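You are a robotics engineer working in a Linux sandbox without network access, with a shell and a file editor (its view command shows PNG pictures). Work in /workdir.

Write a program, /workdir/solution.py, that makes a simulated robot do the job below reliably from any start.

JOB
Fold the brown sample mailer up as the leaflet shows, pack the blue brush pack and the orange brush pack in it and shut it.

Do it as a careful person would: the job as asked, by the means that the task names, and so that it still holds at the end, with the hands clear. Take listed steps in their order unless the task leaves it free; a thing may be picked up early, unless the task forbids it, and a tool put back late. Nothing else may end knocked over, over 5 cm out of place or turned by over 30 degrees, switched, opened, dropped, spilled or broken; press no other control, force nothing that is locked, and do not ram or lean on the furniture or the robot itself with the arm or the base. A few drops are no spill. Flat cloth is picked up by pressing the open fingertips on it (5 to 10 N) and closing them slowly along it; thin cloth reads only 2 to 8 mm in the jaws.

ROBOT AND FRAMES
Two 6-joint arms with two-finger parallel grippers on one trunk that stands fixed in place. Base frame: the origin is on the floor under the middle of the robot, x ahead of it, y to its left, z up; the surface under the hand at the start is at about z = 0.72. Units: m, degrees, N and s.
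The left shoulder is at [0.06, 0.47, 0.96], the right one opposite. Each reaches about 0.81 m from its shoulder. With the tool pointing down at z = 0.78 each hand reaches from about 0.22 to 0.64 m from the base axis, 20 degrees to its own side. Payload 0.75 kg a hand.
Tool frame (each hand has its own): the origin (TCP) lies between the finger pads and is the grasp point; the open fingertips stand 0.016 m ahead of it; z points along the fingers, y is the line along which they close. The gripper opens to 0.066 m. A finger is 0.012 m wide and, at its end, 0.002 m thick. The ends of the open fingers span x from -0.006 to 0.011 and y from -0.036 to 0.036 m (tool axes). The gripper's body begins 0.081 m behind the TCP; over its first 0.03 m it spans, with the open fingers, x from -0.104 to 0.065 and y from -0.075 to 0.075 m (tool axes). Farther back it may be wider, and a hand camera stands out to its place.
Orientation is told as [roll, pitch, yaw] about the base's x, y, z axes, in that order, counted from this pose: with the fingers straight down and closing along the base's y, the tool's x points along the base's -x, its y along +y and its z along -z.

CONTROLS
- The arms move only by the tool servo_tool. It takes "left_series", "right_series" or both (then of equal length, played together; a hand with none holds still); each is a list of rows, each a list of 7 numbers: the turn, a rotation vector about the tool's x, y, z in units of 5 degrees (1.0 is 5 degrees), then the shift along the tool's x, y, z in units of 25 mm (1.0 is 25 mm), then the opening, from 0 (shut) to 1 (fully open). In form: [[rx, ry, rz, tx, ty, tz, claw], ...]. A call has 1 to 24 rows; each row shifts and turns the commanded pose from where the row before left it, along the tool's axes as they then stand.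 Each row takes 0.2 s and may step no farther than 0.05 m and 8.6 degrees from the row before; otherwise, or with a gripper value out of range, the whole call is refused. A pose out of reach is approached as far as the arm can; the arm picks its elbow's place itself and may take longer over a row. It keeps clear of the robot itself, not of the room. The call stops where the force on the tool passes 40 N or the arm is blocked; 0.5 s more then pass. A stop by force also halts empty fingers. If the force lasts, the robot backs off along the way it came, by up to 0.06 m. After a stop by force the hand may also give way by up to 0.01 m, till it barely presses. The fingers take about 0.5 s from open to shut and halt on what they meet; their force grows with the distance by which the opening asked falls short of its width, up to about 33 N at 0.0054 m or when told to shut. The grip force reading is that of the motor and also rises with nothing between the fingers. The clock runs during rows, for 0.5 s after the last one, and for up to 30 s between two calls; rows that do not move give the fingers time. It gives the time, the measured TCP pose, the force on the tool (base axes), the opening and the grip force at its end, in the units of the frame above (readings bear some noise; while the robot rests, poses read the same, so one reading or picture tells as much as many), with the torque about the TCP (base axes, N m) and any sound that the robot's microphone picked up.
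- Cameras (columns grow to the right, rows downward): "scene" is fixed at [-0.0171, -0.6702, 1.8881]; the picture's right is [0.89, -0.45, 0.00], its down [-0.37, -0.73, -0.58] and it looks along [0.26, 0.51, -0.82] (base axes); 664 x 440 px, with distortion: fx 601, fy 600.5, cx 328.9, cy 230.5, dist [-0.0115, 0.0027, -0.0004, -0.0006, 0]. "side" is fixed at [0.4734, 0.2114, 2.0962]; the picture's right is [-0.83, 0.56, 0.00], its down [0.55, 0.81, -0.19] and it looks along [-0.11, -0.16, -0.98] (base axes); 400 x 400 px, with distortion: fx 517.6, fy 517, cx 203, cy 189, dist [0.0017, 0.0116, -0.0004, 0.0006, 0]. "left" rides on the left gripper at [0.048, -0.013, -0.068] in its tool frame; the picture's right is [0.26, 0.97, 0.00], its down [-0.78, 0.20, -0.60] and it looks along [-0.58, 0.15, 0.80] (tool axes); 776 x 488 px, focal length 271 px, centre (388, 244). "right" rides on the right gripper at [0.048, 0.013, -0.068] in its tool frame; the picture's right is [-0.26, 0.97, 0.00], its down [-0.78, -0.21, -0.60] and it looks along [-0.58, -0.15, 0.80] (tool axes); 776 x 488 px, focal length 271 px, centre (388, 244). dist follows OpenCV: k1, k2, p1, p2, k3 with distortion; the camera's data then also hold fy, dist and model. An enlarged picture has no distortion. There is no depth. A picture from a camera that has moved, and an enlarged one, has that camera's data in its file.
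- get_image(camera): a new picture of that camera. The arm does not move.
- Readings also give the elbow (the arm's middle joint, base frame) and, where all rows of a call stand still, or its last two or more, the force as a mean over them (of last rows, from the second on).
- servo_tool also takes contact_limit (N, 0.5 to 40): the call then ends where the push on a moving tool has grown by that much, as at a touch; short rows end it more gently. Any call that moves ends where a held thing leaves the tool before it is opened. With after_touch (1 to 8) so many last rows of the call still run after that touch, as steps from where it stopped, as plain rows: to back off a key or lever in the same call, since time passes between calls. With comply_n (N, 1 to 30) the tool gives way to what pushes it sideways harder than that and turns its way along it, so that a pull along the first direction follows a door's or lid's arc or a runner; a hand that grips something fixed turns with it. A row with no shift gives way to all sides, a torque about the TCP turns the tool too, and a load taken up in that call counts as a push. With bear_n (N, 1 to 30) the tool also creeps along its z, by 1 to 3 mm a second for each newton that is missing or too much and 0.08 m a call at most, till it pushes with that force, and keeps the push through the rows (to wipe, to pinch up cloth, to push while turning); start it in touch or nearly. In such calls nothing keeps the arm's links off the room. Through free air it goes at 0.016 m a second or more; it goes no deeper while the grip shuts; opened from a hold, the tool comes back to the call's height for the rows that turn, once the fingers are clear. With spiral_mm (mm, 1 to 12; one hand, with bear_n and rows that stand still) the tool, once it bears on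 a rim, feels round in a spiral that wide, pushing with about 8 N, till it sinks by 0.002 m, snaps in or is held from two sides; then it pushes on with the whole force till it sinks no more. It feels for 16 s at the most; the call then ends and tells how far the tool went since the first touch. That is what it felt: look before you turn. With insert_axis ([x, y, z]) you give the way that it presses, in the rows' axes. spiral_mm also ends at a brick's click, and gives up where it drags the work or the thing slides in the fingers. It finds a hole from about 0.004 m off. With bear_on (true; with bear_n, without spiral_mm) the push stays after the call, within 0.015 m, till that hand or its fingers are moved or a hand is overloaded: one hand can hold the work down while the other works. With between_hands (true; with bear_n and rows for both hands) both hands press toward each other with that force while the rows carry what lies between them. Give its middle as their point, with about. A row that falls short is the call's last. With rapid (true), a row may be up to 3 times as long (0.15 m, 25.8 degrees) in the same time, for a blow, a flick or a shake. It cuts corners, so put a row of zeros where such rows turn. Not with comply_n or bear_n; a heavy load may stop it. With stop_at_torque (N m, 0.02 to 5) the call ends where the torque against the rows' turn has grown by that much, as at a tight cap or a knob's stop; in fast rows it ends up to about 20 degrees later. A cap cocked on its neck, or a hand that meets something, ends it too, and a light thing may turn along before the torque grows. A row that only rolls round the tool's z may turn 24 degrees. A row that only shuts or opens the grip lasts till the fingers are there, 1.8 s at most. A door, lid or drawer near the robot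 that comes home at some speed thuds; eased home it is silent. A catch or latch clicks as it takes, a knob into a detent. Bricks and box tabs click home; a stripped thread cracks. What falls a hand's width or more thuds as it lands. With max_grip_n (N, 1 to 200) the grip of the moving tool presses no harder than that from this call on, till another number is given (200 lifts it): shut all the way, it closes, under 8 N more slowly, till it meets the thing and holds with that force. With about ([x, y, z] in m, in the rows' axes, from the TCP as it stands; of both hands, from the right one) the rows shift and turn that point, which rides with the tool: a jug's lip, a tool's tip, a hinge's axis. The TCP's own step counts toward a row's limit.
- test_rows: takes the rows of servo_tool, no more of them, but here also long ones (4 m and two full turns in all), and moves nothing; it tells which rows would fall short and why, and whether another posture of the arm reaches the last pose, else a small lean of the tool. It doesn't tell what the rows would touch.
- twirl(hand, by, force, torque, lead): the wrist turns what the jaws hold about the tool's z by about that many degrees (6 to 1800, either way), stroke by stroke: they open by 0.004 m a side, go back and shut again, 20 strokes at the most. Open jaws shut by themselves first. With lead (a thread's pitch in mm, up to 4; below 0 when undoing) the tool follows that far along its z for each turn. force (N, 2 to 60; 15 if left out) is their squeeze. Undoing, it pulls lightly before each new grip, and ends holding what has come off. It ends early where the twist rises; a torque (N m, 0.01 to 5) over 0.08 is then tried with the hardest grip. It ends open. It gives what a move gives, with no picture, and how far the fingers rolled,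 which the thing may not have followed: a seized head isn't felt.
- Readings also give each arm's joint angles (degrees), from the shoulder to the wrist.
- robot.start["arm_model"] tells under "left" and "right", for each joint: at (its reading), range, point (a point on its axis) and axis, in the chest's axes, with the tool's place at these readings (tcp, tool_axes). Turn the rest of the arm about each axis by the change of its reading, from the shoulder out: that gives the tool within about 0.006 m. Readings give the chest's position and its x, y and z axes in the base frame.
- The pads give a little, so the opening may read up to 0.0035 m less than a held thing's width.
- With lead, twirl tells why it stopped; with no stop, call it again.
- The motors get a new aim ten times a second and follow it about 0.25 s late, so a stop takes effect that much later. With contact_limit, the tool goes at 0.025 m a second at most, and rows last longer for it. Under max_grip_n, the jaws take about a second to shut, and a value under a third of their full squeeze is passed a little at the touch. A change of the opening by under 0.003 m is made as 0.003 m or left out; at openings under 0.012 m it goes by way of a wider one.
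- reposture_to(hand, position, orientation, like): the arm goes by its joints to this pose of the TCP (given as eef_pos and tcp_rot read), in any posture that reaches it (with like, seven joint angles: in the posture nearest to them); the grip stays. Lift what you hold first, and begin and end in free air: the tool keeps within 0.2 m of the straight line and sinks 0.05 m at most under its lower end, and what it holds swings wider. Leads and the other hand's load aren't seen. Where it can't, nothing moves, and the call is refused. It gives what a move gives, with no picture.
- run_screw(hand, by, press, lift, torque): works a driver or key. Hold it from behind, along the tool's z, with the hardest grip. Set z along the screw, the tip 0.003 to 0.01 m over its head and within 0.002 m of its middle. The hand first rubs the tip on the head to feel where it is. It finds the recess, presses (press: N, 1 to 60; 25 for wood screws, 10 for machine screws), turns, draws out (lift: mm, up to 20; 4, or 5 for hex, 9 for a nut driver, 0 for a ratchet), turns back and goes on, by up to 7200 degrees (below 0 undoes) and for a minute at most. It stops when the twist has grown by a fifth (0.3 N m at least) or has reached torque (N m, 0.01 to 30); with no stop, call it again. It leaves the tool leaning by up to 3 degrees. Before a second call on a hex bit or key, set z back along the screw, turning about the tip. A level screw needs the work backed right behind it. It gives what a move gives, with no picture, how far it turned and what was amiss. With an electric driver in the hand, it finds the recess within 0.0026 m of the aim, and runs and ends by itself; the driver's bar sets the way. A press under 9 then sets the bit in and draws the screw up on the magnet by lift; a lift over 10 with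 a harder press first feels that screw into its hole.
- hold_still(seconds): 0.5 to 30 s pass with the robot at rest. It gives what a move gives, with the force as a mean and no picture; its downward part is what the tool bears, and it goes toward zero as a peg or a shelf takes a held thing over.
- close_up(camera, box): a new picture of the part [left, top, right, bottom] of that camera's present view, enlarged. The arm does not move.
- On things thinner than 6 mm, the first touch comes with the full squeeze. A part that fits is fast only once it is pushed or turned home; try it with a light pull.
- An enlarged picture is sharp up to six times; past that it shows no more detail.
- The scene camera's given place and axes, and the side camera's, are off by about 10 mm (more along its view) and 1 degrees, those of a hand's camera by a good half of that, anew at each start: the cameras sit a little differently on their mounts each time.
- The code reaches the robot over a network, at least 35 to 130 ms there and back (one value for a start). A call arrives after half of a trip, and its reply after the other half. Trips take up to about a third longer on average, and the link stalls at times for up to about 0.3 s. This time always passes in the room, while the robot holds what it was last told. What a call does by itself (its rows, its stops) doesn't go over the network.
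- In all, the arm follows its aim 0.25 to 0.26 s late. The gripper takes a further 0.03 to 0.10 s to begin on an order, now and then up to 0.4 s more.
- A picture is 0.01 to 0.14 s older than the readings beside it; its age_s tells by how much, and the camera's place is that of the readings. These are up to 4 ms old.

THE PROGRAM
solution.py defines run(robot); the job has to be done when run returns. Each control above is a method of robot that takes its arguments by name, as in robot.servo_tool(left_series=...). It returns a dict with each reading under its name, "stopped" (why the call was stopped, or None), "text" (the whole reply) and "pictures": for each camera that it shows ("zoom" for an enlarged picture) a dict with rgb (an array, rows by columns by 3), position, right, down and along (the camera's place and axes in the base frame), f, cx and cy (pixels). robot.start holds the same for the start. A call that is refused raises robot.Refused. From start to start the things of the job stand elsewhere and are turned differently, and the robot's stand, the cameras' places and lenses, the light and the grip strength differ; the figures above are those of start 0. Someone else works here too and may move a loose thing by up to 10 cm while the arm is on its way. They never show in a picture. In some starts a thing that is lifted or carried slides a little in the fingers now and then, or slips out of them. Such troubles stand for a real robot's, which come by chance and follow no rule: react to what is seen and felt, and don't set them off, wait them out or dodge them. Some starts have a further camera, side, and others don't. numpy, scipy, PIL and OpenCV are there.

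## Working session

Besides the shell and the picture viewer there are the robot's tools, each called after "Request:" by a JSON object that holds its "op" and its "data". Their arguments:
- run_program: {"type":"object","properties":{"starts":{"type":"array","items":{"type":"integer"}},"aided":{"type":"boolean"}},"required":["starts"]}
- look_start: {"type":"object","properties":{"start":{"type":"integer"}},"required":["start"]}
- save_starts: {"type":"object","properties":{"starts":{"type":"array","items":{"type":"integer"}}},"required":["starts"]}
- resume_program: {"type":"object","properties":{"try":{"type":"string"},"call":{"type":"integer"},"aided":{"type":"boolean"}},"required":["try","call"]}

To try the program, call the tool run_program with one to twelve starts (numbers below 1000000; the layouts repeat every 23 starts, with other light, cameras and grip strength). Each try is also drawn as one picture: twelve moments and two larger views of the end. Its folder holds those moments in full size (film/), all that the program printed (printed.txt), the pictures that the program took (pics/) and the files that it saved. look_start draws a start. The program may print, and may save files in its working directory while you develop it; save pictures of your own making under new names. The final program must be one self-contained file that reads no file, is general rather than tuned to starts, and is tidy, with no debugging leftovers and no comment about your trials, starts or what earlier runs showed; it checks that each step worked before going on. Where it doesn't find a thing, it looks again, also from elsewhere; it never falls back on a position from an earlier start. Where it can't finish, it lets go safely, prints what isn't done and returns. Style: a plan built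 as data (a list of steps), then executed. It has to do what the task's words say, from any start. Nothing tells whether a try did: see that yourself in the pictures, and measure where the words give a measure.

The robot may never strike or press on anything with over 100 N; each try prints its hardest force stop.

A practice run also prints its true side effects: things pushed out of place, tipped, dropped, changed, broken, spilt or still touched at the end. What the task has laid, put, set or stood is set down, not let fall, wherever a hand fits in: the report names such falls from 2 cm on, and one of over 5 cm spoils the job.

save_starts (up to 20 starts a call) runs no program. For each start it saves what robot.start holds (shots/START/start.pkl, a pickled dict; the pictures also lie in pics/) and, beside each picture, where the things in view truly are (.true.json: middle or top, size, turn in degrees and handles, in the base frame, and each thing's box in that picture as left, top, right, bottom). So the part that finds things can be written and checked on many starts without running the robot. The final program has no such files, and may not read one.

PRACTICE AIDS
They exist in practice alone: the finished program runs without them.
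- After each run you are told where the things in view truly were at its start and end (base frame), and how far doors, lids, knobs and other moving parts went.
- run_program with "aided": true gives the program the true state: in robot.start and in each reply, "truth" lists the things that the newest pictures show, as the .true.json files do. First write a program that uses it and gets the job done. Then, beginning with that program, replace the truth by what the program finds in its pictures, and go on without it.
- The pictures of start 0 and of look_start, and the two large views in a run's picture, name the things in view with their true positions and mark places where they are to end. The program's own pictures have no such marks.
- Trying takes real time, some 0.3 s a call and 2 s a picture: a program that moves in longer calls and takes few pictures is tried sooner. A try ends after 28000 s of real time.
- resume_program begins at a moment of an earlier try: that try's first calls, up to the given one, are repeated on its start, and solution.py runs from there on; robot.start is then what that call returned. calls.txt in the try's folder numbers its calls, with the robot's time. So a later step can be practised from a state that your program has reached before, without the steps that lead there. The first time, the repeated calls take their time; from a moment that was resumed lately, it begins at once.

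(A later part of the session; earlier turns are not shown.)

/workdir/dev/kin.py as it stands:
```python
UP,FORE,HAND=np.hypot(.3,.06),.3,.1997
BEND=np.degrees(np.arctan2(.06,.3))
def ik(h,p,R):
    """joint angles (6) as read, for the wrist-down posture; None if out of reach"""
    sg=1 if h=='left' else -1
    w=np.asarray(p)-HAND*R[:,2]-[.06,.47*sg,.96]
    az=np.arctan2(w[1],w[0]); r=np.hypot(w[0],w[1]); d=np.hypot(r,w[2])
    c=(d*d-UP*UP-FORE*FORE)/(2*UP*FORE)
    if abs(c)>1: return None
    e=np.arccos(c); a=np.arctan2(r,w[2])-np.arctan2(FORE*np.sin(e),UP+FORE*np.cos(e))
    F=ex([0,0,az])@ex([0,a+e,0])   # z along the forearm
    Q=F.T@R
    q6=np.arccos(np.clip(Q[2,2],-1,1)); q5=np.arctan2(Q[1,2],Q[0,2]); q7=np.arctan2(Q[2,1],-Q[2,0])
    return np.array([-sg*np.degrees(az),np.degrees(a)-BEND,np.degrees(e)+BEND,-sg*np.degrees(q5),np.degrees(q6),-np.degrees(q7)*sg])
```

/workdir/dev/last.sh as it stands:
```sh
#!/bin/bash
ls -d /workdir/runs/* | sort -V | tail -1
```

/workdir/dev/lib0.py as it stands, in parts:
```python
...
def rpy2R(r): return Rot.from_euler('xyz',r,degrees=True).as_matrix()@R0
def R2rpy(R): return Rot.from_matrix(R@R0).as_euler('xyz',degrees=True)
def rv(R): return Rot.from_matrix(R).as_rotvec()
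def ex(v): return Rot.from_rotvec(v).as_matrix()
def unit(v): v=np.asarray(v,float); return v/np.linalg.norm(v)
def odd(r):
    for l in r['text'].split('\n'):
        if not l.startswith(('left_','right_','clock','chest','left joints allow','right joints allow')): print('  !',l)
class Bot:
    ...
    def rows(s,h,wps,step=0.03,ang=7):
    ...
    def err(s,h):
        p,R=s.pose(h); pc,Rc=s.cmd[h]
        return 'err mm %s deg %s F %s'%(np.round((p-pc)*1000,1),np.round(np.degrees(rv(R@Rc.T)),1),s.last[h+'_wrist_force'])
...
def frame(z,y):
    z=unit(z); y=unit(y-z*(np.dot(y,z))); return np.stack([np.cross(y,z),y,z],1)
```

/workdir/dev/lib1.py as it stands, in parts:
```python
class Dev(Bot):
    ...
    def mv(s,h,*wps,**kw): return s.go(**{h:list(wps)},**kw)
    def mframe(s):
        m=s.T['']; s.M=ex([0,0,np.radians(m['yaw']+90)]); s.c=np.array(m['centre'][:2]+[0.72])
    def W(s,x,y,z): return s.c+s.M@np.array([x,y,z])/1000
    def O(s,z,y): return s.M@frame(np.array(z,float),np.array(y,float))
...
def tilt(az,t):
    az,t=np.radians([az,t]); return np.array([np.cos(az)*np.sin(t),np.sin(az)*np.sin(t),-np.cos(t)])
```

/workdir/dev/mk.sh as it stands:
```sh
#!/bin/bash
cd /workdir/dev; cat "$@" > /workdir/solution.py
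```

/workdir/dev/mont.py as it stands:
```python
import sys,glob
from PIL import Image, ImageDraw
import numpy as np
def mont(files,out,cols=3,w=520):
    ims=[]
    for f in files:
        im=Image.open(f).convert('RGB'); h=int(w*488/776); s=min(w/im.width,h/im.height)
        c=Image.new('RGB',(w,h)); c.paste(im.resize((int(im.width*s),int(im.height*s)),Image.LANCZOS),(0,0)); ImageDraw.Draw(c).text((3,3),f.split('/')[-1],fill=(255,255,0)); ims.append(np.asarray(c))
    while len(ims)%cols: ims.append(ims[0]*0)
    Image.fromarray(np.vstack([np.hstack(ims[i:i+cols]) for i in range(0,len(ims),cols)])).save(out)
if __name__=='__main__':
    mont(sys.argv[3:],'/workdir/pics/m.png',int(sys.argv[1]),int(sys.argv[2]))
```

Request:
{"op": "run_program", "data": {"starts": [10], "aided": true}}

```text
start 10: the program ran to its end; ended at 40 s after 32 calls; force stops 7, the hardest at 59 N; side effects: mailer is still touched; picture: runs/009_start10/film.png
truly, at the start (base frame, m): brown sample mailer middle [0.342, 0.155, 0.721], turned -82.0 degrees; blue brush pack middle [0.382, -0.258, 0.733], turned 79.0 degrees; brown sample mailer inside top [0.346, 0.155, 0.723], turned -82.0 degrees; orange brush pack middle [0.46, -0.272, 0.733], turned 79.0 degrees; brown sample mailer right outer wall middle [0.359, 0.031, 0.721], turned to -0.0 degrees (shut 90.0, open 0.0); brown sample mailer right front ear middle [0.277, 0.032, 0.721], turned to -0.0 degrees (shut 90.0, open 0.0); brown sample mailer front wall middle [0.26, 0.143, 0.721], turned to 0.0 degrees (shut 90.0, open 0.0); brown sample mailer right wall top middle [0.364, -0.004, 0.721], turned to -0.0 degrees (shut 90.0, open 0.0); brown sample mailer right back ear middle [0.438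, 0.055, 0.721], turned to 0.0 degrees (shut 90.0, open 0.0); brown sample mailer back wall middle [0.424, 0.166, 0.721], turned to -0.0 degrees (shut 90.0, open 0.0); brown sample mailer right inner wall middle [0.369, -0.037, 0.721], turned to -0.0 degrees (shut 90.0, open 0.0); brown sample mailer right lid wing middle [0.519, 0.074, 0.721], turned to 0.0 degrees (shut 90.0, open 0.0); brown sample mailer left front ear middle [0.245, 0.255, 0.721], turned to -0.0 degrees (shut 90.0, open 0.0); brown sample mailer left outer wall middle [0.324, 0.278, 0.721], turned to -0.0 degrees (shut 90.0, open 0.0); brown sample mailer lid middle [0.505, 0.178, 0.721], turned to -0.0 degrees (shut 90.0, open 0.0); brown sample mailer left back ear middle [0.407, 0.277, 0.721], turned to 0.0 degrees (shut 90.0, open 0.0)
truly, at the end (base frame, m): brown sample mailer middle [0.342, 0.155, 0.721], turned -82.0 degrees; blue brush pack middle [0.382, -0.258, 0.733], turned 79.0 degrees; brown sample mailer inside top [0.346, 0.155, 0.723], turned -82.0 degrees; orange brush pack middle [0.46, -0.272, 0.733], turned 79.0 degrees; brown sample mailer right outer wall middle [0.36, 0.031, 0.722], turned to 0.0 degrees (shut 90.0, open 0.0); brown sample mailer back wall middle [0.424, 0.166, 0.721], turned to -0.0 degrees (shut 90.0, open 0.0); brown sample mailer right back ear middle [0.439, 0.055, 0.722], turned to 0.0 degrees (shut 90.0, open 0.0); brown sample mailer front wall middle [0.26, 0.143, 0.722], turned to 0.0 degrees (shut 90.0, open 0.0); brown sample mailer right front ear middle [0.277, 0.032, 0.722], turned to 0.0 degrees (shut 90.0, open 0.0); brown sample mailer right wall top middle [0.365, -0.004, 0.722], turned to -0.0 degrees (shut 90.0, open 0.0); brown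 sample mailer right inner wall middle [0.369, -0.037, 0.722], turned to -0.0 degrees (shut 90.0, open 0.0); brown sample mailer right lid wing middle [0.519, 0.074, 0.721], turned to 0.0 degrees (shut 90.0, open 0.0); brown sample mailer lid middle [0.505, 0.178, 0.721], turned to -0.0 degrees (shut 90.0, open 0.0); brown sample mailer left inner wall middle [0.315, 0.346, 0.721], turned to 0.0 degrees (shut 90.0, open 0.0); brown sample mailer left outer wall middle [0.324, 0.278, 0.721], turned to -0.0 degrees (shut 90.0, open 0.0); brown sample mailer left back ear middle [0.407, 0.278, 0.721], turned to 0.0 degrees (shut 90.0, open 0.0)
truly, parts that move: brown sample mailer right outer wall turns from 90 (shut) to 0 (open) degrees: -0 at the start, -0 to -0 on the way, 0 at the end; brown sample mailer right front ear turns from 90 (shut) to 0 (open) degrees: -0 at the start, -0 to -0 on the way, 0 at the end; brown sample mailer front wall turns from 90 (shut) to 0 (open) degrees: 0 at the start, 0 to 0 on the way, 0 at the end; brown sample mailer right wall top turns from 90 (shut) to 0 (open) degrees: -0 at the start, -0 to -0 on the way, -0 at the end; brown sample mailer right back ear turns from 90 (shut) to 0 (open) degrees: 0 at the start, 0 to 0 on the way, 0 at the end; brown sample mailer back wall turns from 90 (shut) to 0 (open) degrees: -0 at the start, -0 to -0 on the way, -0 at the end; brown sample mailer right inner wall turns from 90 (shut) to 0 (open) degrees: -0 at the start, -0 to -0 on the way, -0 at the end; brown sample mailer right lid wing turns from 90 (shut) to 0 (open) degrees: 0 at the start, 0 to 0 on the way, 0 at the end
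rom after the stop); the commanded pose is now the measured one
-10 [  1.7 -40.    2.3] [0.5, -0.6, 0.1] [ -0.6 239.3   7.9] [-0.5, 0.7, 10.6]
  ! stops so far: 3, the hardest at 48 N
  ! stopped in row 1 (left hand): the force on the tool passed its limit at 48 N (the readings are from after the stop); the commanded pose is now the measured one
-15 [  1.7 -40.1   2.2] [0.4, -0.3, 0.6] [ -0.7 239.4   7.9] [-0.1, 0.1, 11.0]
down |  | m [0.342, 0.155, 0.721] -82.0 0
down |  | m [0.342, 0.155, 0.721] -82.0 0
  ! stops so far: 4, the hardest at 57 N
  ! stopped in row 4 (left hand): the force on the tool passed its limit at 57 N (the readings are from after the stop); the commanded pose is now the measured one
230 [ -0.5 239.1   7.9] [0.7, -0.2, 6.3]
in |  | m [0.342, 0.155, 0.721] -82.0 0
  ! stops so far: 5, the hardest at 59 N
  ! stopped in row 4 (left hand): the force on the tool passed its limit at 59 N (the readings are from after the stop); the commanded pose is now the measured one
220 [ -0.4 239.    7.8] [0.5, -0.2, 5.8]
in |  | m [0.342, 0.155, 0.721] -82.0 0
  ! stops so far: 6, the hardest at 59 N
  ! stopped in row 4 (left hand): the force on the tool passed its limit at 49 N (the readings are from after the stop); the commanded pose is now the measured one
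210 [  1.1 238.2   7.9] [0.5, 2.0, 8.7]
in |  | m [0.342, 0.155, 0.721] -82.0 0
  ! stops so far: 7, the hardest at 59 N
  ! stopped in row 5 (left hand): the force on the tool passed its limit at 47 N (the readings are from after the stop); the commanded pose is now the measured one
200 [  2.2 236.    7.9] [0.4, -0.8, 5.3]
in |  | m [0.342, 0.155, 0.721] -82.0 0
  ! stops so far: 7, the hardest at 59 N
20 [ -2.2 188.6  29.6] [1.3, 1.4, -3.6]
up |  | m [0.342, 0.155, 0.721] -82.0 0
  ! stops so far: 7, the hardest at 59 N
40 [ -1.  171.4  60.2] [1.6, 0.4, -1.7]
up |  | m [0.342, 0.155, 0.721] -82.0 0
  ! stops so far: 7, the hardest at 59 N
60 [ -7.8 145.9  80.5] [-1.2, 1.4, -2.0]
up |  | m [0.342, 0.155, 0.721] -82.0 0
  ! stops so far: 7, the hardest at 59 N
80 [ -7.7 114.   90.2] [0.0, 0.3, -2.6]
up |  | m [0.342, 0.155, 0.721] -82.0 0
  ! stops so far: 7, the hardest at 59 N
100 [-5.1 79.9 97.6] [-1.4, 1.3, 0.8]
up |  | m [0.342, 0.155, 0.721] -82.0 0
  ! stops so far: 7, the hardest at 59 N
120 [-4.1 47.4 87.3] [-2.5, 0.8, 0.7]
up |  | m [0.342, 0.155, 0.721] -82.0 0
  ! stops so far: 7, the hardest at 59 N
rel |  | m [0.342, 0.155, 0.721] -82.0 0
rel |  | m [0.342, 0.155, 0.721] -82.0 0
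```

```bash
cd /workdir; D=$(dev/last.sh); python3 dev/mont.py 4 400 $D/v*.jpg
```

```text
(no output)
```

View /workdir/pics/m.png

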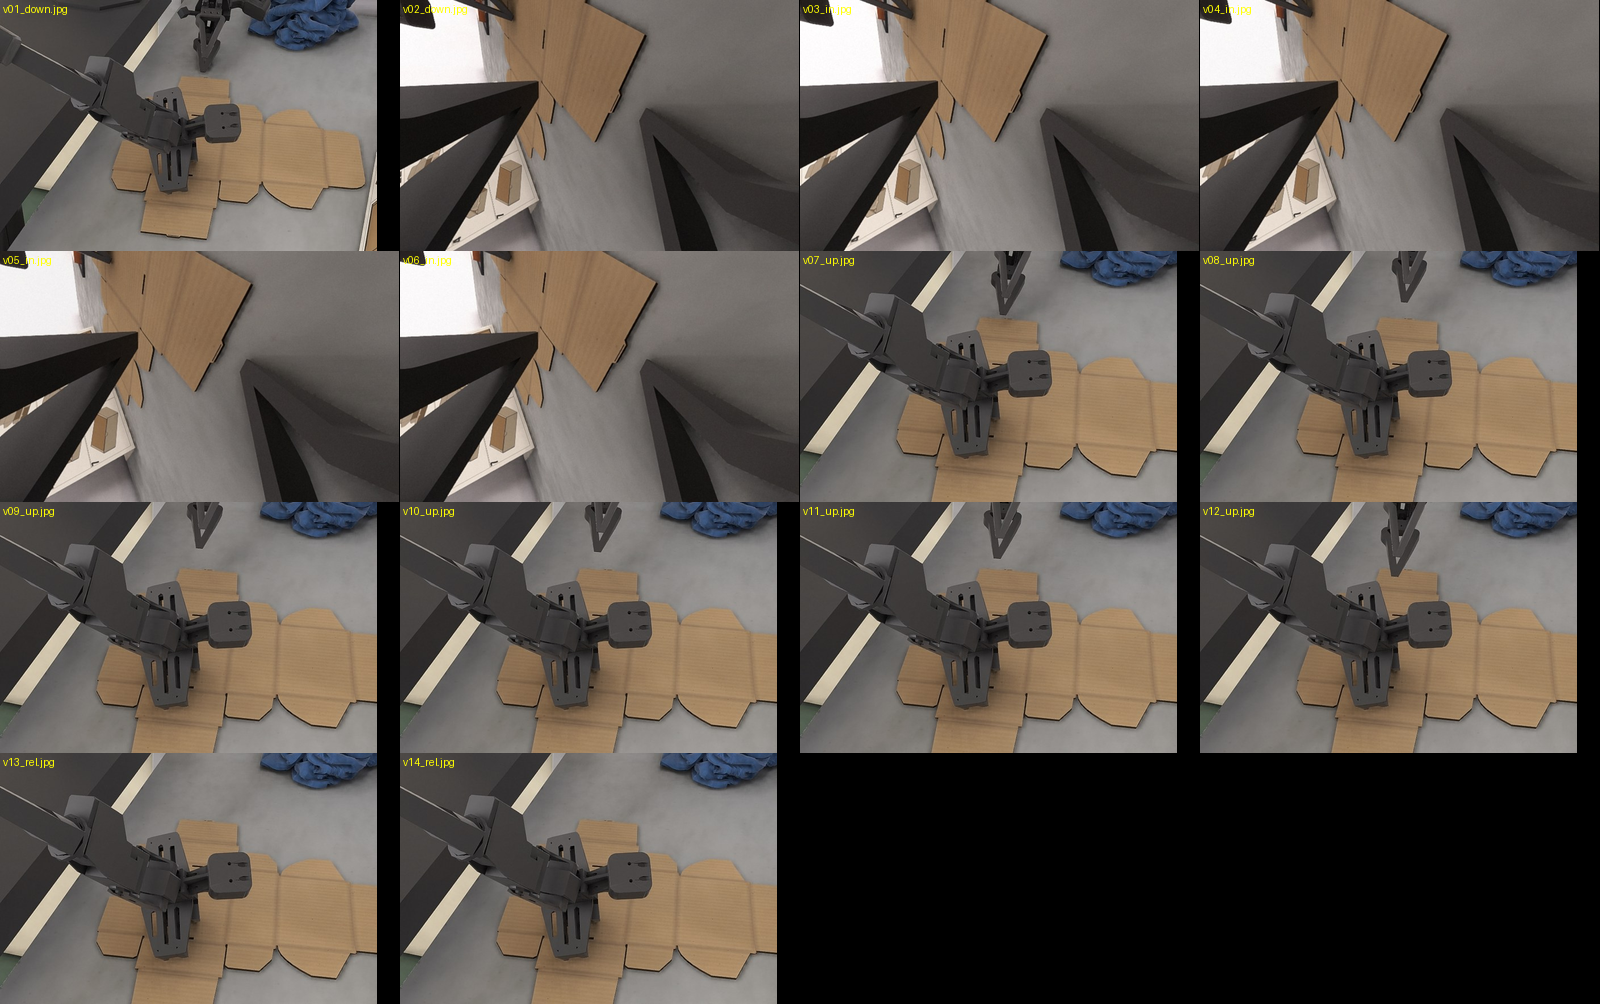

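```bash
cd /workdir/dev; cat > model.py <<'E'
from scipy.ndimage import map_coordinates, gaussian_filter1d
THICK=0.0027
def _mirror(half): return half+[(x,-y) for x,y in half[::-1]]
def _panels():
    """name -> (parent, hinge point, hinge axis, outline); mm, on the flat blank"""
    P={'floor':(None,(0,0),(0,1),_mirror([(-51.5,93.3),(51.5,93.3)])),
       'front':('floor',(-51.5,0),(0,1),_mirror([(-51.5,90),(-113.9,90),(-113.9,11.5),(-108,10),(-103.5,4.5)])),
       'back':('floor',(51.5,0),(0,-1),_mirror([(51.5,90),(114.5,90)])),
       'lid':('back',(114.5,0),(0,-1),_mirror([(114.5,82),(214.1,82)])),
       'tuck':('lid',(214.1,0),(0,-1),_mirror([(214.1,78.6),(251,78.6),(259,77),(265.5,72.5),(270.3,66),(272,58)]))}
    for n,s in (('L',1),('R',-1)):
        def add(name,parent,y,pts): P[name+n]=(parent,(0,s*y),(s,0),[(a,s*b) for a,b in pts])
        ear=[(54.8,90),(54.8,134),(58.8,138),(96.5,138),(111,113),(112.6,90)]
        add('fear','front',90,[(-a,b) for a,b in ear]); add('bear','back',90,ear)
        add('wing','lid',82,[(117.5,82),(118.5,91),(122,101),(128,111),(136,119.5),(147,128.5),(160,137),(189.3,137),(209,82)])
        add('outer','floor',93.3,[(-52.9,93.3),(52.9,93.3),(52.9,156.3),(-52.9,156.3)])
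        add('top','outer'+n,156.3,[(-48.8,156.3),(48.8,156.3),(48.6,163),(-48.6,163)])
        add('inner','top'+n,163,[(-48.6,163),(48.6,163),(46,224.8),(10,224.8),(8.5,227.8),(-8.5,227.8),(-10,224.8),(-46,224.8)])
    return P
PANELS=_panels(); NAMES=list(PANELS); HINGES=NAMES[1:]
def rot(axis,a):
    x,y,z=axis; K=np.array([[0,-z,y],[z,0,-x],[-y,x,0.]]); return np.eye(3)+np.sin(a)*K+(1-np.cos(a))*K@K
def panel_frames(ang):
    """rotation and shift that take each panel's flat points (mid plane z=0) to the mailer's frame"""
    Rs,ts={},{}
    for n,(par,h,ax,_) in PANELS.items():
        if par is None: Rs[n],ts[n]=np.eye(3),np.array([0,0,THICK/2]); continue
        r=rot((*ax,0),np.radians(ang.get(n,0))); h=np.array([*h,0])/1000
        Rs[n]=Rs[par]@r; ts[n]=ts[par]+Rs[par]@(h-r@h)
    return np.array([Rs[n] for n in NAMES]),np.array([ts[n] for n in NAMES])
def _samples(step=5.):
    S=[]; masks=np.zeros((len(NAMES),420,480),np.uint8)
    for i,n in enumerate(NAMES):
        poly=np.array(PANELS[n][3],float)
        cv2.fillPoly(masks[i],[np.round((poly[:,::-1]+[240,130])*16).astype(np.int32)],1,shift=4)
        sgn=np.sign(np.sum(poly[:,0]*np.roll(poly[:,1],-1)-poly[:,1]*np.roll(poly[:,0],-1)))
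        loops=[(poly,sgn)]
        if n=='floor': loops+=[(np.array([(-10.9,s*87.7-2.1),(10.9,s*87.7-2.1),(10.9,s*87.7+2.1),(-10.9,s*87.7+2.1)]),-1) for s in (1,-1)]
        for pl,sg in loops:
            for a,b in zip(pl,np.roll(pl,-1,0)):
                L=np.linalg.norm(b-a); d=(b-a)/L; k=max(1,int(round(L/step)))
                for u in (np.arange(k)+.5)/k:
                    p=a+u*(b-a); hinge=-1
                    for j,m in enumerate(NAMES):
                        par,h,ax,o=PANELS[m]
                        if par and (m==n or par==n) and abs(d@ax)>.999 and abs((p-h)@[ax[1],ax[0]])<.2 and sg==sgn and pl is poly:
                            along=np.array(o)@ax
                            if along.min()<p@ax<along.max(): hinge=j
                    S.append((i,*p,*d,sg*d[1],-sg*d[0],hinge))
    S=np.array(S); z=np.zeros((len(S),1))
    return S[:,0].astype(int),np.hstack([S[:,1:3]/1000,z]),np.hstack([S[:,3:5],z]),np.hstack([S[:,5:7],z]),S[:,7].astype(int),masks
S_PANEL,S_POINT,S_DIR,S_OUT,S_HINGE,MASKS=_samples()
def hidden(P,eye,Rs,ts,own,slack=0.002):
    """which points are hidden from the eye by a panel"""
    out=np.zeros(len(P),bool); far=np.linalg.norm(P-eye,axis=1)
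    for i in range(len(NAMES)):
        e=(eye-ts[i])@Rs[i]; q=(P-ts[i])@Rs[i]
        with np.errstate(all='ignore'): u=e[2]/(e[2]-q[:,2])
        ok=(u>0)&((1-u)*far>slack)&(own!=i)
        h=np.round((e+np.where(ok,u,0)[:,None]*(q-e))[:,:2]*1000+[130,240]).astype(int)
        ok&=(h>=0).all(1)&(h<[420,480]).all(1)
        out[ok]|=MASKS[i,h[ok,0],h[ok,1]]>0
    return out
def brownness(rgb):
    g=cv2.GaussianBlur(rgb.astype(np.float32),(0,0),0.7)
    return g
E
cat > flatfit.py <<'E'
from scipy.optimize import least_squares
def camR(pic): return np.stack([pic['right'],pic['down'],pic['along']],1)
def pj(pic,Rc,pc,P):
    d=(P-pc)@Rc; z=np.maximum(d[...,2],1e-3)
    return np.stack([pic['cx']+pic['f']*d[...,0]/z,pic['cy']+pic['f']*d[...,1]/z],-1)
def fit_cam(pic,M,c,ang={},x0=None,widths=(30,16,8,4,3),draw=None):
    """camera pose (world) from a known mailer state"""
    Rs,ts=panel_frames(ang); Rc0=camR(pic); pc0=np.array(pic['position']); x=np.zeros(6) if x0 is None else x0.copy()
    g=cv2.GaussianBlur(pic['rgb'].astype(np.float32),(0,0),0.7); H,Wd=g.shape[:2]
    ch=g[...,0]-1.25*g[...,2]
    lvl=np.percentile(ch[ch>12],50) if (ch>12).sum()>100 else 40
    pose=lambda x:(ex(x[:3])@Rc0,pc0+x[3:])
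    for w in widths:
        Rc,pc=pose(x); eye=(pc-c)@M
        Rn=Rs[S_PANEL]; mid=np.einsum('nij,nj->ni',Rn,S_POINT)+ts[S_PANEL]
        side=np.sign(((eye-mid)*Rn[:,:,2]).sum(1)); P=mid+Rn[:,:,2]*side[:,None]*THICK/2
        D=np.einsum('nij,nj->ni',Rn,S_DIR); O=np.einsum('nij,nj->ni',Rn,S_OUT)
        ok=(S_HINGE<0)&~hidden(P,eye,Rs,ts,S_PANEL)
        ok&=~hidden(P+O*0.003+(P+O*0.003-eye)*3,eye,Rs,ts,S_PANEL)|(S_PANEL==0)
        Pw=P@M.T+c; uv=pj(pic,Rc,pc,Pw); d=pj(pic,Rc,pc,Pw+D@M.T*0.001)-uv; d/=np.linalg.norm(d,axis=1)[:,None]+1e-9
        n=np.stack([d[:,1],-d[:,0]],1); n*=np.sign(((pj(pic,Rc,pc,Pw+O@M.T*0.001)-uv)*n).sum(1))[:,None]
        ok&=((Pw-pc)@Rc[:,2]>0.02)&(uv>3).all(1)&(uv<[Wd-4,H-4]).all(1)
        Pw,uv,n,d=Pw[ok],uv[ok],n[ok],d[ok]
        t=np.arange(-w-3,w+3.1,0.5); Q=uv[:,None,None]+t[None,:,None,None]*n[:,None,None]+np.array([-1.5,0,1.5])[None,None,:,None]*d[:,None,None]
        Q=Q.reshape(len(uv),-1,2).astype(np.float32)
        pr=cv2.remap(ch,Q[...,0],Q[...,1],cv2.INTER_LINEAR,borderMode=cv2.BORDER_REPLICATE).reshape(len(uv),-1,3).mean(2)/lvl
        gr=-gaussian_filter1d(pr,1.5,axis=1,order=1)[:,6:-6]*5; tt=t[6:-6]
        i=np.argmax(gr*np.exp(-.5*(tt/w)**2),1); k=np.arange(len(i)); s=gr[k,i]
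        im,ip=np.maximum(i-1,0),np.minimum(i+1,len(tt)-1); sub=np.clip(.5*(gr[k,im]-gr[k,ip])/(gr[k,im]-2*s+gr[k,ip]-1e-9),-1,1)*.5
        good=s>0.35
        if w>6:
            far=uv+n*(tt[i]+9)[:,None]; v=cv2.remap(g[...,2],far[:,None,0].astype(np.float32),far[:,None,1].astype(np.float32),cv2.INTER_LINEAR)[:,0]
            good&=v>0.8*np.median(g[...,2][ch>0.7*lvl])
        tg=(uv+n*(tt[i]+sub)[:,None])[good]; Pg,ng=Pw[good],n[good]
        f=lambda x:np.r_[((pj(pic,*pose(x),Pg)-tg)*ng).sum(1),x[:3]/0.1,x[3:]/0.02]
        r=least_squares(f,x,loss='cauchy',f_scale=max(w/6,0.5),x_scale=[.01]*3+[.002]*3); x=r.x
    res=r.fun[:-6]; cov=np.linalg.inv(r.jac.T@r.jac)
    if draw is not None:
        im=pic['rgb'].copy()
        for u in pj(pic,*pose(x),Pw): cv2.circle(im,tuple(np.round(u).astype(int)),1,(0,255,0),-1)
        draw.append(im)
    return x,dict(n=int((abs(res)<1).sum()),tot=len(Pw),rms=float(np.median(abs(res))),cov=cov,pose=pose(x))
E
cat > t.py <<'E'
for f in ('lib0','kin','model','flatfit'): exec(open(f'/workdir/dev/{f}.py').read())
import time
TP=np.load('true_poses.npy'); x,y,a=TP[14]; M=ex([0,0,a]); c=np.array([x,y,0.72]); dr=[]
for l in pickle.load(open(f'/workdir/runs/004_start14/log.pkl','rb'))[:9]:
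    t0=time.time(); x,i=fit_cam(l['pic'],M,c,draw=dr); p=np.array(l['last']['left_eef_pos']); pc=l['pic']['position']
    print(np.degrees(x[:3]).round(2),(x[3:]*1000).round(1),'tcp',((pc+x[3:]+ex(x[:3])@(p-pc)-p)*1000).round(1),i['n'],i['tot'],round(i['rms'],2),round(time.time()-t0,2))
Image.fromarray(np.vstack([np.hstack(dr[i:i+2]) for i in (4,6)])).save('/workdir/pics/m.png')
E
python3 t.py
```

```text
[0.53 3.63 0.85] [ 9.7  6.2 -1.8] tcp [ 5.   7.5 -4.5] 233 302 0.22 0.06
[0.86 3.66 1.29] [11.9  5.6 -1.8] tcp [ 7.1  7.7 -4.6] 227 338 0.34 0.06
[0.39 3.69 1.07] [10.   5.  -1.7] tcp [ 5.3  6.4 -4.6] 195 257 0.26 0.05
[0.87 3.54 1.41] [11.1  5.  -2.7] tcp [ 6.5  7.2 -5.4] 149 258 0.23 0.06
[1.72 2.02 2.87] [16.   9.  -4.2] tcp [13.6 13.9 -6.2] 161 219 0.17 0.06
[0.1  3.94 0.63] [10.7  4.6  0.2] tcp [ 5.   5.  -1.1] 192 346 0.28 0.06
[1.44 2.65 2.08] [10.4  8.5 -0.4] tcp [ 6.2 11.5 -1.4] 170 232 0.24 0.05
[-1.65  3.81 -0.19] [10.7 -3.3  1.4] tcp [ 6.1 -5.4 -0.9] 189 256 0.21 0.06
[0.69 3.74 1.17] [10.7  4.3 -2. ] tcp [ 5.8  6.  -4.8] 142 287 0.2 0.06
```

```bash
cd /workdir/dev; cat > e6.py <<'E'
def run(robot):
    b=Dev(robot); b.mframe(); rng=np.random.default_rng(1); log=[]
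    def probe(h,wps):
        sv=(b.cmd[h],b.claw[h]); rows=b.rows(h,wps,step=4,ang=360); b.cmd[h],b.claw[h]=sv
        print(robot.test_rows(**{h+'_series':[[float(x) for x in r] for r in rows]})['text'][:200])
    V=rpy2R([0,0,0])
    for y in (0.0,0.2):
        probe('left',[([0.3,y,1.0],V),([0.1,y,1.0],V),([0.1,y,0.7],V)])
        probe('left',[([0.35,y,1.0],V),([0.35,y,0.76],V),([0.05,y,0.76],V)])
        probe('left',[([0.35,y,1.0],V),([0.35,y,0.83],V),([0.05,y,0.83],V)])
    for h,o in (('left','right'),('right','left')):
        sg=1 if o=='left' else -1
        b.mv(o,([0.36,0.42*sg,1.0],V,1))
        k=0
        while k<26:
            az=rng.uniform(-180,180); t=rng.uniform(0,58); R=frame(tilt(az,t),ex([0,0,np.radians(rng.uniform(-100,100))])@[0,1,0])
            p=b.W(rng.uniform(-60,80),rng.uniform(-120,120),rng.uniform(100,170)); q=ik(h,p,R)
            if q is None or not(45<q[2]<150 and abs(q[3])<110 and 20<q[4]<110 and abs(q[5])<140 and q[1]<66): continue
            if (p-0.2*R[:,2])[0]<0.27: continue
            cam=p+R@[0.048,0,-0.068]; d=R.T@unit(b.W(20,0,0)-cam)
            if d@unit([-0.3,0,1])<0.85: continue
            k+=1
            try: r=robot.reposture_to(hand=h,position=p.tolist(),orientation=R2rpy(R).tolist(),like=[*q[:2],0,*q[2:]]); b.last=r; odd(r); b.cmd[h]=(p,R)
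            except robot.Refused as e: print('ref',e); continue
            if k<4: print(b.err(h),r['clock']); b.mv(h,(None,None)); print('  ',b.err(h))
            pic=robot.get_image(camera=h)['pictures'][h]
            log.append(dict(h=h,pic=pic,last={k:v for k,v in b.last.items() if k not in('pictures','truth')},cmd=b.cmd[h]))
        b.mv(h,(b.W(0,0,220),None)); b.mv(h,(None,V))
    pickle.dump((log,robot.start['arm_model']),open('log.pkl','wb'))
E
./mk.sh lib0.py kin.py lib1.py e6.py
```

```text
(no output)
```

Request:
{"op": "run_program", "data": {"starts": [12,5], "aided": true}}

```text
start 12: the program crashed; ended at 114 s after 122 calls; force stops 0; side effects: none; picture: runs/010_start12/film.png
truly, at the start (base frame, m): brown sample mailer middle [0.359, 0.101, 0.721], turned -59.0 degrees; blue brush pack middle [0.473, -0.228, 0.733], turned -70.0 degrees; brown sample mailer inside top [0.362, 0.103, 0.723], turned -59.0 degrees; orange brush pack middle [0.398, -0.256, 0.733], turned -70.0 degrees; black sample tray middle [0.435, -0.242, 0.724], turned -160.0 degrees; brown sample mailer front wall middle [0.288, 0.058, 0.721], turned to 0.0 degrees (shut 90.0, open 0.0); brown sample mailer left outer wall middle [0.295, 0.208, 0.721], turned to -0.0 degrees (shut 90.0, open 0.0); brown sample mailer back wall middle [0.43, 0.143, 0.721], turned to -0.0 degrees (shut 90.0, open 0.0); brown sample mailer left front ear middle [0.231, 0.155, 0.721], turned to -0.0 degrees (shut 90.0, open 0.0); brown sample mailer left back ear middle [0.371, 0.239, 0.721], turned to 0.0 degrees (shut 90.0, open 0.0); brown sample mailer left wall top middle [0.277, 0.238, 0.721], turned to -0.0 degrees (shut 90.0, open 0.0); brown sample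 mailer right outer wall middle [0.423, -0.007, 0.721], turned to -0.0 degrees (shut 90.0, open 0.0); brown sample mailer right front ear middle [0.347, -0.038, 0.721], turned to -0.0 degrees (shut 90.0, open 0.0); brown sample mailer left inner wall middle [0.259, 0.267, 0.721], turned to -0.0 degrees (shut 90.0, open 0.0); brown sample mailer right back ear middle [0.487, 0.046, 0.721], turned to 0.0 degrees (shut 90.0, open 0.0); brown sample mailer right inner wall middle [0.459, -0.066, 0.721], turned to -0.0 degrees (shut 90.0, open 0.0)
truly, at the end (base frame, m): brown sample mailer middle [0.359, 0.101, 0.721], turned -59.0 degrees; blue brush pack middle [0.473, -0.228, 0.733], turned -70.0 degrees; brown sample mailer inside top [0.362, 0.103, 0.723], turned -59.0 degrees; orange brush pack middle [0.398, -0.256, 0.733], turned -70.0 degrees; brown sample mailer front wall middle [0.288, 0.058, 0.721], turned to 0.0 degrees (shut 90.0, open 0.0); brown sample mailer back wall middle [0.43, 0.143, 0.721], turned to -0.0 degrees (shut 90.0, open 0.0); brown sample mailer right outer wall middle [0.423, -0.007, 0.721], turned to -0.0 degrees (shut 90.0, open 0.0); brown sample mailer left outer wall middle [0.295, 0.208, 0.721], turned to -0.0 degrees (shut 90.0, open 0.0); brown sample mailer right front ear middle [0.347, -0.038, 0.721], turned to -0.0 degrees (shut 90.0, open 0.0); brown sample mailer left front ear middle [0.231, 0.155, 0.721], turned to -0.0 degrees (shut 90.0, open 0.0); brown sample mailer right back ear middle [0.487, 0.046, 0.721], turned to 0.0 degrees (shut 90.0, open 0.0); brown sample mailer left back ear middle [0.371, 0.239, 0.721], turned to 0.0 degrees (shut 90.0, open 0.0); brown sample mailer right wall top middle [0.441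, -0.037, 0.721], turned to -0.0 degrees (shut 90.0, open 0.0); brown sample mailer left wall top middle [0.277, 0.238, 0.721], turned to -0.0 degrees (shut 90.0, open 0.0); brown sample mailer lid middle [0.5, 0.185, 0.721], turned to -0.0 degrees (shut 90.0, open 0.0); brown sample mailer right inner wall middle [0.459, -0.066, 0.721], turned to -0.0 degrees (shut 90.0, open 0.0)
truly, parts that move: brown sample mailer front wall turns from 90 (shut) to 0 (open) degrees: 0 at the start, 0 to 0 on the way, 0 at the end; brown sample mailer left outer wall turns from 90 (shut) to 0 (open) degrees: -0 at the start, -0 to -0 on the way, -0 at the end; brown sample mailer back wall turns from 90 (shut) to 0 (open) degrees: -0 at the start, -0 to -0 on the way, -0 at the end; brown sample mailer left front ear turns from 90 (shut) to 0 (open) degrees: -0 at the start, -0 to -0 on the way, -0 at the end; brown sample mailer left back ear turns from 90 (shut) to 0 (open) degrees: 0 at the start, 0 to 0 on the way, 0 at the end; brown sample mailer left wall top turns from 90 (shut) to 0 (open) degrees: -0 at the start, -0 to -0 on the way, -0 at the end; brown sample mailer right outer wall turns from 90 (shut) to 0 (open) degrees: -0 at the start, -0 to -0 on the way, -0 at the end; brown sample mailer right front ear turns from 90 (shut) to 0 (open) degrees: -0 at the start, -0 to -0 on the way, -0 at the end
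0 degrees; no clear posture reaches the last pose from here)
left hand would fall short: row 3 (row 3: the arm would meet the robot's body; short by 0.136 m and 0.0 degrees; no clear posture reaches the last pose from here)
left hand would fall short: row 3 (row 3: the arm would meet the robot's body; short by 0.151 m and 0.0 degrees; no clear posture reaches the last pose from here)
left hand would fall short: row 3 (row 3: the arm would meet the robot's body; short by 0.182 m and 0.0 degrees; no clear posture reaches the last pose from here)
left hand would fall short: row 3 (row 3: the arm would meet the robot's body; short by 0.138 m and 0.0 degrees; no clear posture reaches the last pose from here)
err mm [ 1.   0.4 -0.4] deg [-0.2  0.3 -0.1] F [0.1, -1.0, 0.6] 3.8
   err mm [ 0.1  1.2 -2.5] deg [ 0.   0.4 -0.1] F [1.1, -0.7, 0.9]
err mm [ -4.    1.9 -19. ] deg [ 2.1  1.3 -0.9] F [2.9, -3.4, 0.4] 6.2
   err mm [ -3.9   1.9 -19. ] deg [ 1.9  1.3 -0.8] F [2.2, -2.8, -0.1]
err mm [ -3.3   0.6 -17.8] deg [1.3 1.8 0.2] F [3.5, -2.3, -0.8] 8.6
   err mm [ -3.5   1.6 -17.8] deg [1.5 1.7 0. ] F [1.7, -3.0, -1.0]
err mm [-2.3 -6.  -8.5] deg [-1.4  1.  -0.1] F [-2.2, -4.1, 0.4] 60.2
   err mm [-1.8 -5.1 -8.7] deg [-1.2  0.8 -0.1] F [-3.1, -4.0, 0.5]
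err mm [ -3.5  -4.3 -11.3] deg [-1.8  0.5  0.4] F [-3.2, -5.2, 0.7] 62.6
   err mm [ -3.7  -3.2 -11. ] deg [-1.4  0.5  0.2] F [-1.7, -2.7, 0.2]
err mm [ -2.1  -3.4 -30.3] deg [-2.2  0.9  0.3] F [3.4, 4.7, -0.8] 65.0
   err mm [ -2.6  -3.9 -30.2] deg [-2.4  1.1  0.3] F [4.3, 5.2, -1.1]
  ! right hand out of reach, approached as far as the arm can: row 3 (row 3: the arm is stretched; short by 0.001 m and 5.0 degrees)
Traceback (most recent call last):
  File "solution.py", line 125, in run
    b.mv(h,(b.W(0,0,220),None)); b.mv(h,(None,V))
                                 ~~~~^^^^^^^^^^^^
  File "solution.py", line 80, in mv
    def mv(s,h,*wps,**kw): return s.go(**{h:list(wps)},**kw)
                                  ~~~~^^^^^^^^^^^^^^^^^^^^^^
  File "solution.py", line 74, in go
    r=super().go(left,right,**kw)
  File "solution.py", line 38, in go
    if 'out of reach' in s.last['text']: raise RuntimeError('short')
                                         ^^^^^^^^^^^^^^^^^^^^^^^^^^^
RuntimeError: short

start 5: the program crashed; ended at 110 s after 121 calls; force stops 0; side effects: none; picture: runs/010_start5/film.png
truly, at the start (base frame, m): brown sample mailer middle [0.321, 0.132, 0.721], turned -107.0 degrees; blue brush pack middle [0.418, -0.19, 0.733], turned 144.0 degrees; brown sample mailer inside top [0.325, 0.131, 0.723], turned -107.0 degrees; orange brush pack middle [0.465, -0.126, 0.733], turned 144.0 degrees; brown sample mailer left back ear middle [0.432, 0.216, 0.721], turned to 0.0 degrees (shut 90.0, open 0.0); brown sample mailer back wall middle [0.401, 0.108, 0.721], turned to -0.0 degrees (shut 90.0, open 0.0); brown sample mailer left outer wall middle [0.358, 0.252, 0.721], turned to -0.0 degrees (shut 90.0, open 0.0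); brown sample mailer left lid wing middle [0.509, 0.185, 0.721], turned to 0.0 degrees (shut 90.0, open 0.0); brown sample mailer left wall top middle [0.368, 0.285, 0.721], turned to -0.0 degrees (shut 90.0, open 0.0); brown sample mailer lid middle [0.478, 0.084, 0.721], turned to -0.0 degrees (shut 90.0, open 0.0); brown sample mailer left inner wall middle [0.378, 0.318, 0.721], turned to -0.0 degrees (shut 90.0, open 0.0); brown sample mailer left front ear middle [0.276, 0.264, 0.721], turned to -0.0 degrees (shut 90.0, open 0.0); brown sample mailer right inner wall middle [0.265, -0.053, 0.721], turned to -0.0 degrees (shut 90.0, open 0.0); brown sample mailer front wall middle [0.242, 0.157, 0.721], turned to 0.0 degrees (shut 90.0, open 0.0); black sample tray middle [0.441, -0.158, 0.724], turned 54.0 degrees; brown sample mailer right wall top middle [0.275, -0.021, 0.721], turned to -0.0 degrees (shut 90.0, open 0.0)
truly, at the end (base frame, m): brown sample mailer middle [0.321, 0.132, 0.721], turned -107.0 degrees; blue brush pack middle [0.418, -0.19, 0.733], turned 144.0 degrees; brown sample mailer inside top [0.325, 0.131, 0.723], turned -107.0 degrees; orange brush pack middle [0.465, -0.126, 0.733], turned 144.0 degrees; brown sample mailer back wall middle [0.401, 0.108, 0.721], turned to -0.0 degrees (shut 90.0, open 0.0); brown sample mailer front wall middle [0.242, 0.157, 0.721], turned to 0.0 degrees (shut 90.0, open 0.0); brown sample mailer right outer wall middle [0.285, 0.013, 0.721], turned to -0.0 degrees (shut 90.0, open 0.0); brown sample mailer right back ear middle [0.366, 0.001, 0.721], turned to 0.0 degrees (shut 90.0, open 0.0); brown sample mailer right front ear middle [0.21, 0.049, 0.721], turned to -0.0 degrees (shut 90.0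, open 0.0); brown sample mailer left outer wall middle [0.358, 0.252, 0.721], turned to -0.0 degrees (shut 90.0, open 0.0); brown sample mailer left back ear middle [0.432, 0.216, 0.721], turned to 0.0 degrees (shut 90.0, open 0.0); brown sample mailer left front ear middle [0.276, 0.264, 0.721], turned to -0.0 degrees (shut 90.0, open 0.0); brown sample mailer right wall top middle [0.275, -0.021, 0.721], turned to -0.0 degrees (shut 90.0, open 0.0); brown sample mailer lid middle [0.478, 0.084, 0.721], turned to -0.0 degrees (shut 90.0, open 0.0); brown sample mailer left wall top middle [0.368, 0.285, 0.721], turned to -0.0 degrees (shut 90.0, open 0.0); brown sample mailer right inner wall middle [0.265, -0.053, 0.721], turned to -0.0 degrees (shut 90.0, open 0.0)
truly, parts that move: brown sample mailer left back ear turns from 90 (shut) to 0 (open) degrees: 0 at the start, 0 to 0 on the way, 0 at the end; brown sample mailer back wall turns from 90 (shut) to 0 (open) degrees: -0 at the start, -0 to -0 on the way, -0 at the end; brown sample mailer left outer wall turns from 90 (shut) to 0 (open) degrees: -0 at the start, -0 to -0 on the way, -0 at the end; brown sample mailer left lid wing turns from 90 (shut) to 0 (open) degrees: 0 at the start, 0 to 0 on the way, 0 at the end; brown sample mailer left wall top turns from 90 (shut) to 0 (open) degrees: -0 at the start, -0 to -0 on the way, -0 at the end; brown sample mailer lid turns from 90 (shut) to 0 (open) degrees: -0 at the start, -0 to -0 on the way, -0 at the end; brown sample mailer left inner wall turns from 90 (shut) to 0 (open) degrees: -0 at the start, -0 to -0 on the way, -0 at the end; brown sample mailer left front ear turns from 90 (shut) to 0 (open) degrees: -0 at the start, -0 to -0 on the way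, -0 at the end
 short by 0.154 m and 0.0 degrees; no clear posture reaches the last pose from here)
left hand would fall short: row 3 (row 3: the arm would meet the robot's body; short by 0.136 m and 0.0 degrees; no clear posture reaches the last pose from here)
left hand would fall short: row 3 (row 3: the arm would meet the robot's body; short by 0.151 m and 0.0 degrees; no clear posture reaches the last pose from here)
left hand would fall short: row 3 (row 3: the arm would meet the robot's body; short by 0.181 m and 0.0 degrees; no clear posture reaches the last pose from here)
left hand would fall short: row 3 (row 3: the arm would meet the robot's body; short by 0.137 m and 0.0 degrees; no clear posture reaches the last pose from here)
err mm [ -0.3   3.2 -15. ] deg [ 1.9  1.1 -0.3] F [1.5, -2.6, -0.5] 4.5
   err mm [ -0.8   3.3 -15.3] deg [ 1.8  1.  -0.2] F [2.7, -2.8, -0.8]
err mm [-2.6  3.6 -5.2] deg [0.3 0.7 0.5] F [-2.0, 2.8, -0.2] 6.6
   err mm [-2.1  3.6 -5. ] deg [0.4 0.6 0.4] F [-2.8, 2.6, 0.4]
err mm [ 0.1  0.5 -7.3] deg [ 0.9  0.1 -0. ] F [1.7, -0.2, -0.1] 8.9
   err mm [-0.4  0.7 -7.3] deg [ 0.8  0.4 -0. ] F [0.6, -1.6, -0.5]
err mm [-1.2 -5.3 -8.2] deg [-1.3  0.6 -0.4] F [-3.0, -4.8, 0.6] 59.3
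   err mm [-0.9 -4.4 -8.1] deg [-1.1  0.5 -0.4] F [-3.2, -5.0, 1.4]
err mm [ -2.1  -6.8 -31.8] deg [-2.9  1.5 -0.1] F [2.9, 5.3, -0.8] 62.0
   err mm [ -2.4  -6.8 -31.4] deg [-2.8  1.5 -0.1] F [2.5, 4.3, -1.6]
err mm [ -0.8  -5.1 -27. ] deg [-2.9  1.2 -0.1] F [1.7, 3.8, -1.2] 64.5
   err mm [ -1.9  -5.  -27.2] deg [-2.6  1.2  0.1] F [1.7, 4.1, -1.7]
  ! right hand out of reach, approached as far as the arm can: row 5 (row 5: the arm is stretched; short by 0.009 m and 0.0 degrees)
Traceback (most recent call last):
  File "solution.py", line 125, in run
    b.mv(h,(b.W(0,0,220),None)); b.mv(h,(None,V))
    ~~~~^^^^^^^^^^^^^^^^^^^^^^^
  File "solution.py", line 80, in mv
    def mv(s,h,*wps,**kw): return s.go(**{h:list(wps)},**kw)
                                  ~~~~^^^^^^^^^^^^^^^^^^^^^^
  File "solution.py", line 74, in go
    r=super().go(left,right,**kw)
  File "solution.py", line 38, in go
    if 'out of reach' in s.last['text']: raise RuntimeError('short')
                                         ^^^^^^^^^^^^^^^^^^^^^^^^^^^
RuntimeError: short
```

```bash
ls /workdir/runs
```

```text
002_start0
003_start0
004_start14
005_start14
006_start0
007_start0
008_start0
009_start10
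010_start12
010_start5
```

```bash
cd /workdir/dev; cat >> kin.py <<'E'
def fk(h,q,full=False):
    sg=1 if h=='left' else -1; a=np.radians(q); p=np.array([.06,.47*sg,.96]); R=np.eye(3); J=[]
    for ax,ang,off in (((0,0,-sg),a[0],(0,0,0)),((0,1,0),a[1],(.06,0,.3)),((0,1,0),a[2],(0,0,.3)),((0,0,-sg),a[3],(0,0,0)),((0,1,0),a[4],(0,0,HAND)),((0,0,-sg),a[5],(0,0,0))):
        J.append((p,R@ax)); R=R@ex(np.array(ax)*ang); p=p+R@off
    return (p,R,J) if full else (p,R)
E
cat > t.py <<'E'
for f in ('lib0','kin','model','flatfit'): exec(open(f'/workdir/dev/{f}.py').read())
import glob
l=pickle.load(open(f'/workdir/runs/004_start14/log.pkl','rb'))[4]; p=np.array(l['last']['left_eef_pos']);R=rpy2R(l['last']['left_tcp_rot'])
q=ik('left',p,R); print(fk('left',q)[0]-p,rv(fk('left',q)[1]@R.T))
MT={}
for h in ('left','right'):
    A=[]
    for s in range(20):
        st=pickle.load(open(f'/workdir/shots/{s}/start.pkl','rb')); pic=st['pictures'][h]; R=rpy2R(st[h+'_tcp_rot'])
        A.append(np.r_[R.T@(pic['position']-st[h+'_eef_pos']),(R.T@camR(pic)).T.ravel()])
    A=np.array(A); print(h,A.mean(0).round(5),A.std(0).max()); m=A.mean(0); MT[h]=(m[:3],Rot.from_matrix(m[3:].reshape(3,3).T).as_matrix()); print(rv(MT[h][1]))
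TP=np.load('true_poses.npy'); out={}
for s in (12,5):
    x,y,a=TP[s]; M=ex([0,0,a]); c=np.array([x,y,0.72])
    for h in ('left','right'):
        out[s,h]=[]
        for f in sorted(glob.glob(f'/workdir/runs/010_start{s}/pics/*_{h}.json'))[1:]:
            pic={k:np.array(v) for k,v in json.load(open(f)).items()}; pic['rgb']=np.asarray(Image.open(f[:-4]+'png').convert('RGB'))
            R=Rot.from_matrix(camR(pic)@MT[h][1].T).as_matrix(); p=pic['position']-R@MT[h][0]
            best=max((fit_cam(pic,M,c,x0=np.r_[R@np.radians(d),0,0,0]) for d in ([0,0,0],[0,3,0],[0,-3,0],[3,0,0],[-3,0,0])),key=lambda r:r[1]['n']); x,i=best
            out[s,h].append(dict(q=ik(h,p,R),p=p,R=R,Rc=i['pose'][0],pc=i['pose'][1],n=i['n'],tot=i['tot'],cov=i['cov'],x=x))
        print(s,h,[(o['n']) for o in out[s,h]])
pickle.dump((out,MT),open('cal.pkl','wb'))
E
python3 t.py
```

```text
[-0.  0.  0.] [0. 0. 0.]
left [ 0.0475 -0.0126 -0.0687  0.2561  0.9666 -0.0005 -0.7759  0.2052 -0.5966 -0.5765  0.1532  0.8026] 0.0011479387746259218
[-0.544  -0.4179  1.2643]
right [ 0.0475  0.0126 -0.0674 -0.256   0.9667 -0.0003 -0.7759 -0.2056 -0.5965 -0.5767 -0.1524  0.8026] 0.001495627408510762
[-0.4483 -0.5819  1.7593]
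12 left [218, 167, 188, 175, 114, 151, 222, 162, 183, 144, 129, 168, 123, 139, 113, 207, 148, 110, 143, 122, 156, 126, 205, 119, 170, 163]
12 right [199, 121, 123, 187, 164, 184, 144, 141, 167, 177, 150, 179, 230, 151, 165, 221, 150, 75, 96, 155, 90, 248, 152, 110, 219, 127]
5 left [182, 148, 163, 141, 144, 110, 115, 191, 212, 162, 170, 160, 146, 180, 113, 157, 140, 210, 182, 85, 116, 160, 155, 158, 142, 242]
5 right [202, 159, 217, 137, 178, 147, 246, 166, 148, 182, 165, 227, 144, 237, 200, 131, 170, 151, 148, 189, 225, 262, 178, 179, 191, 206]
```

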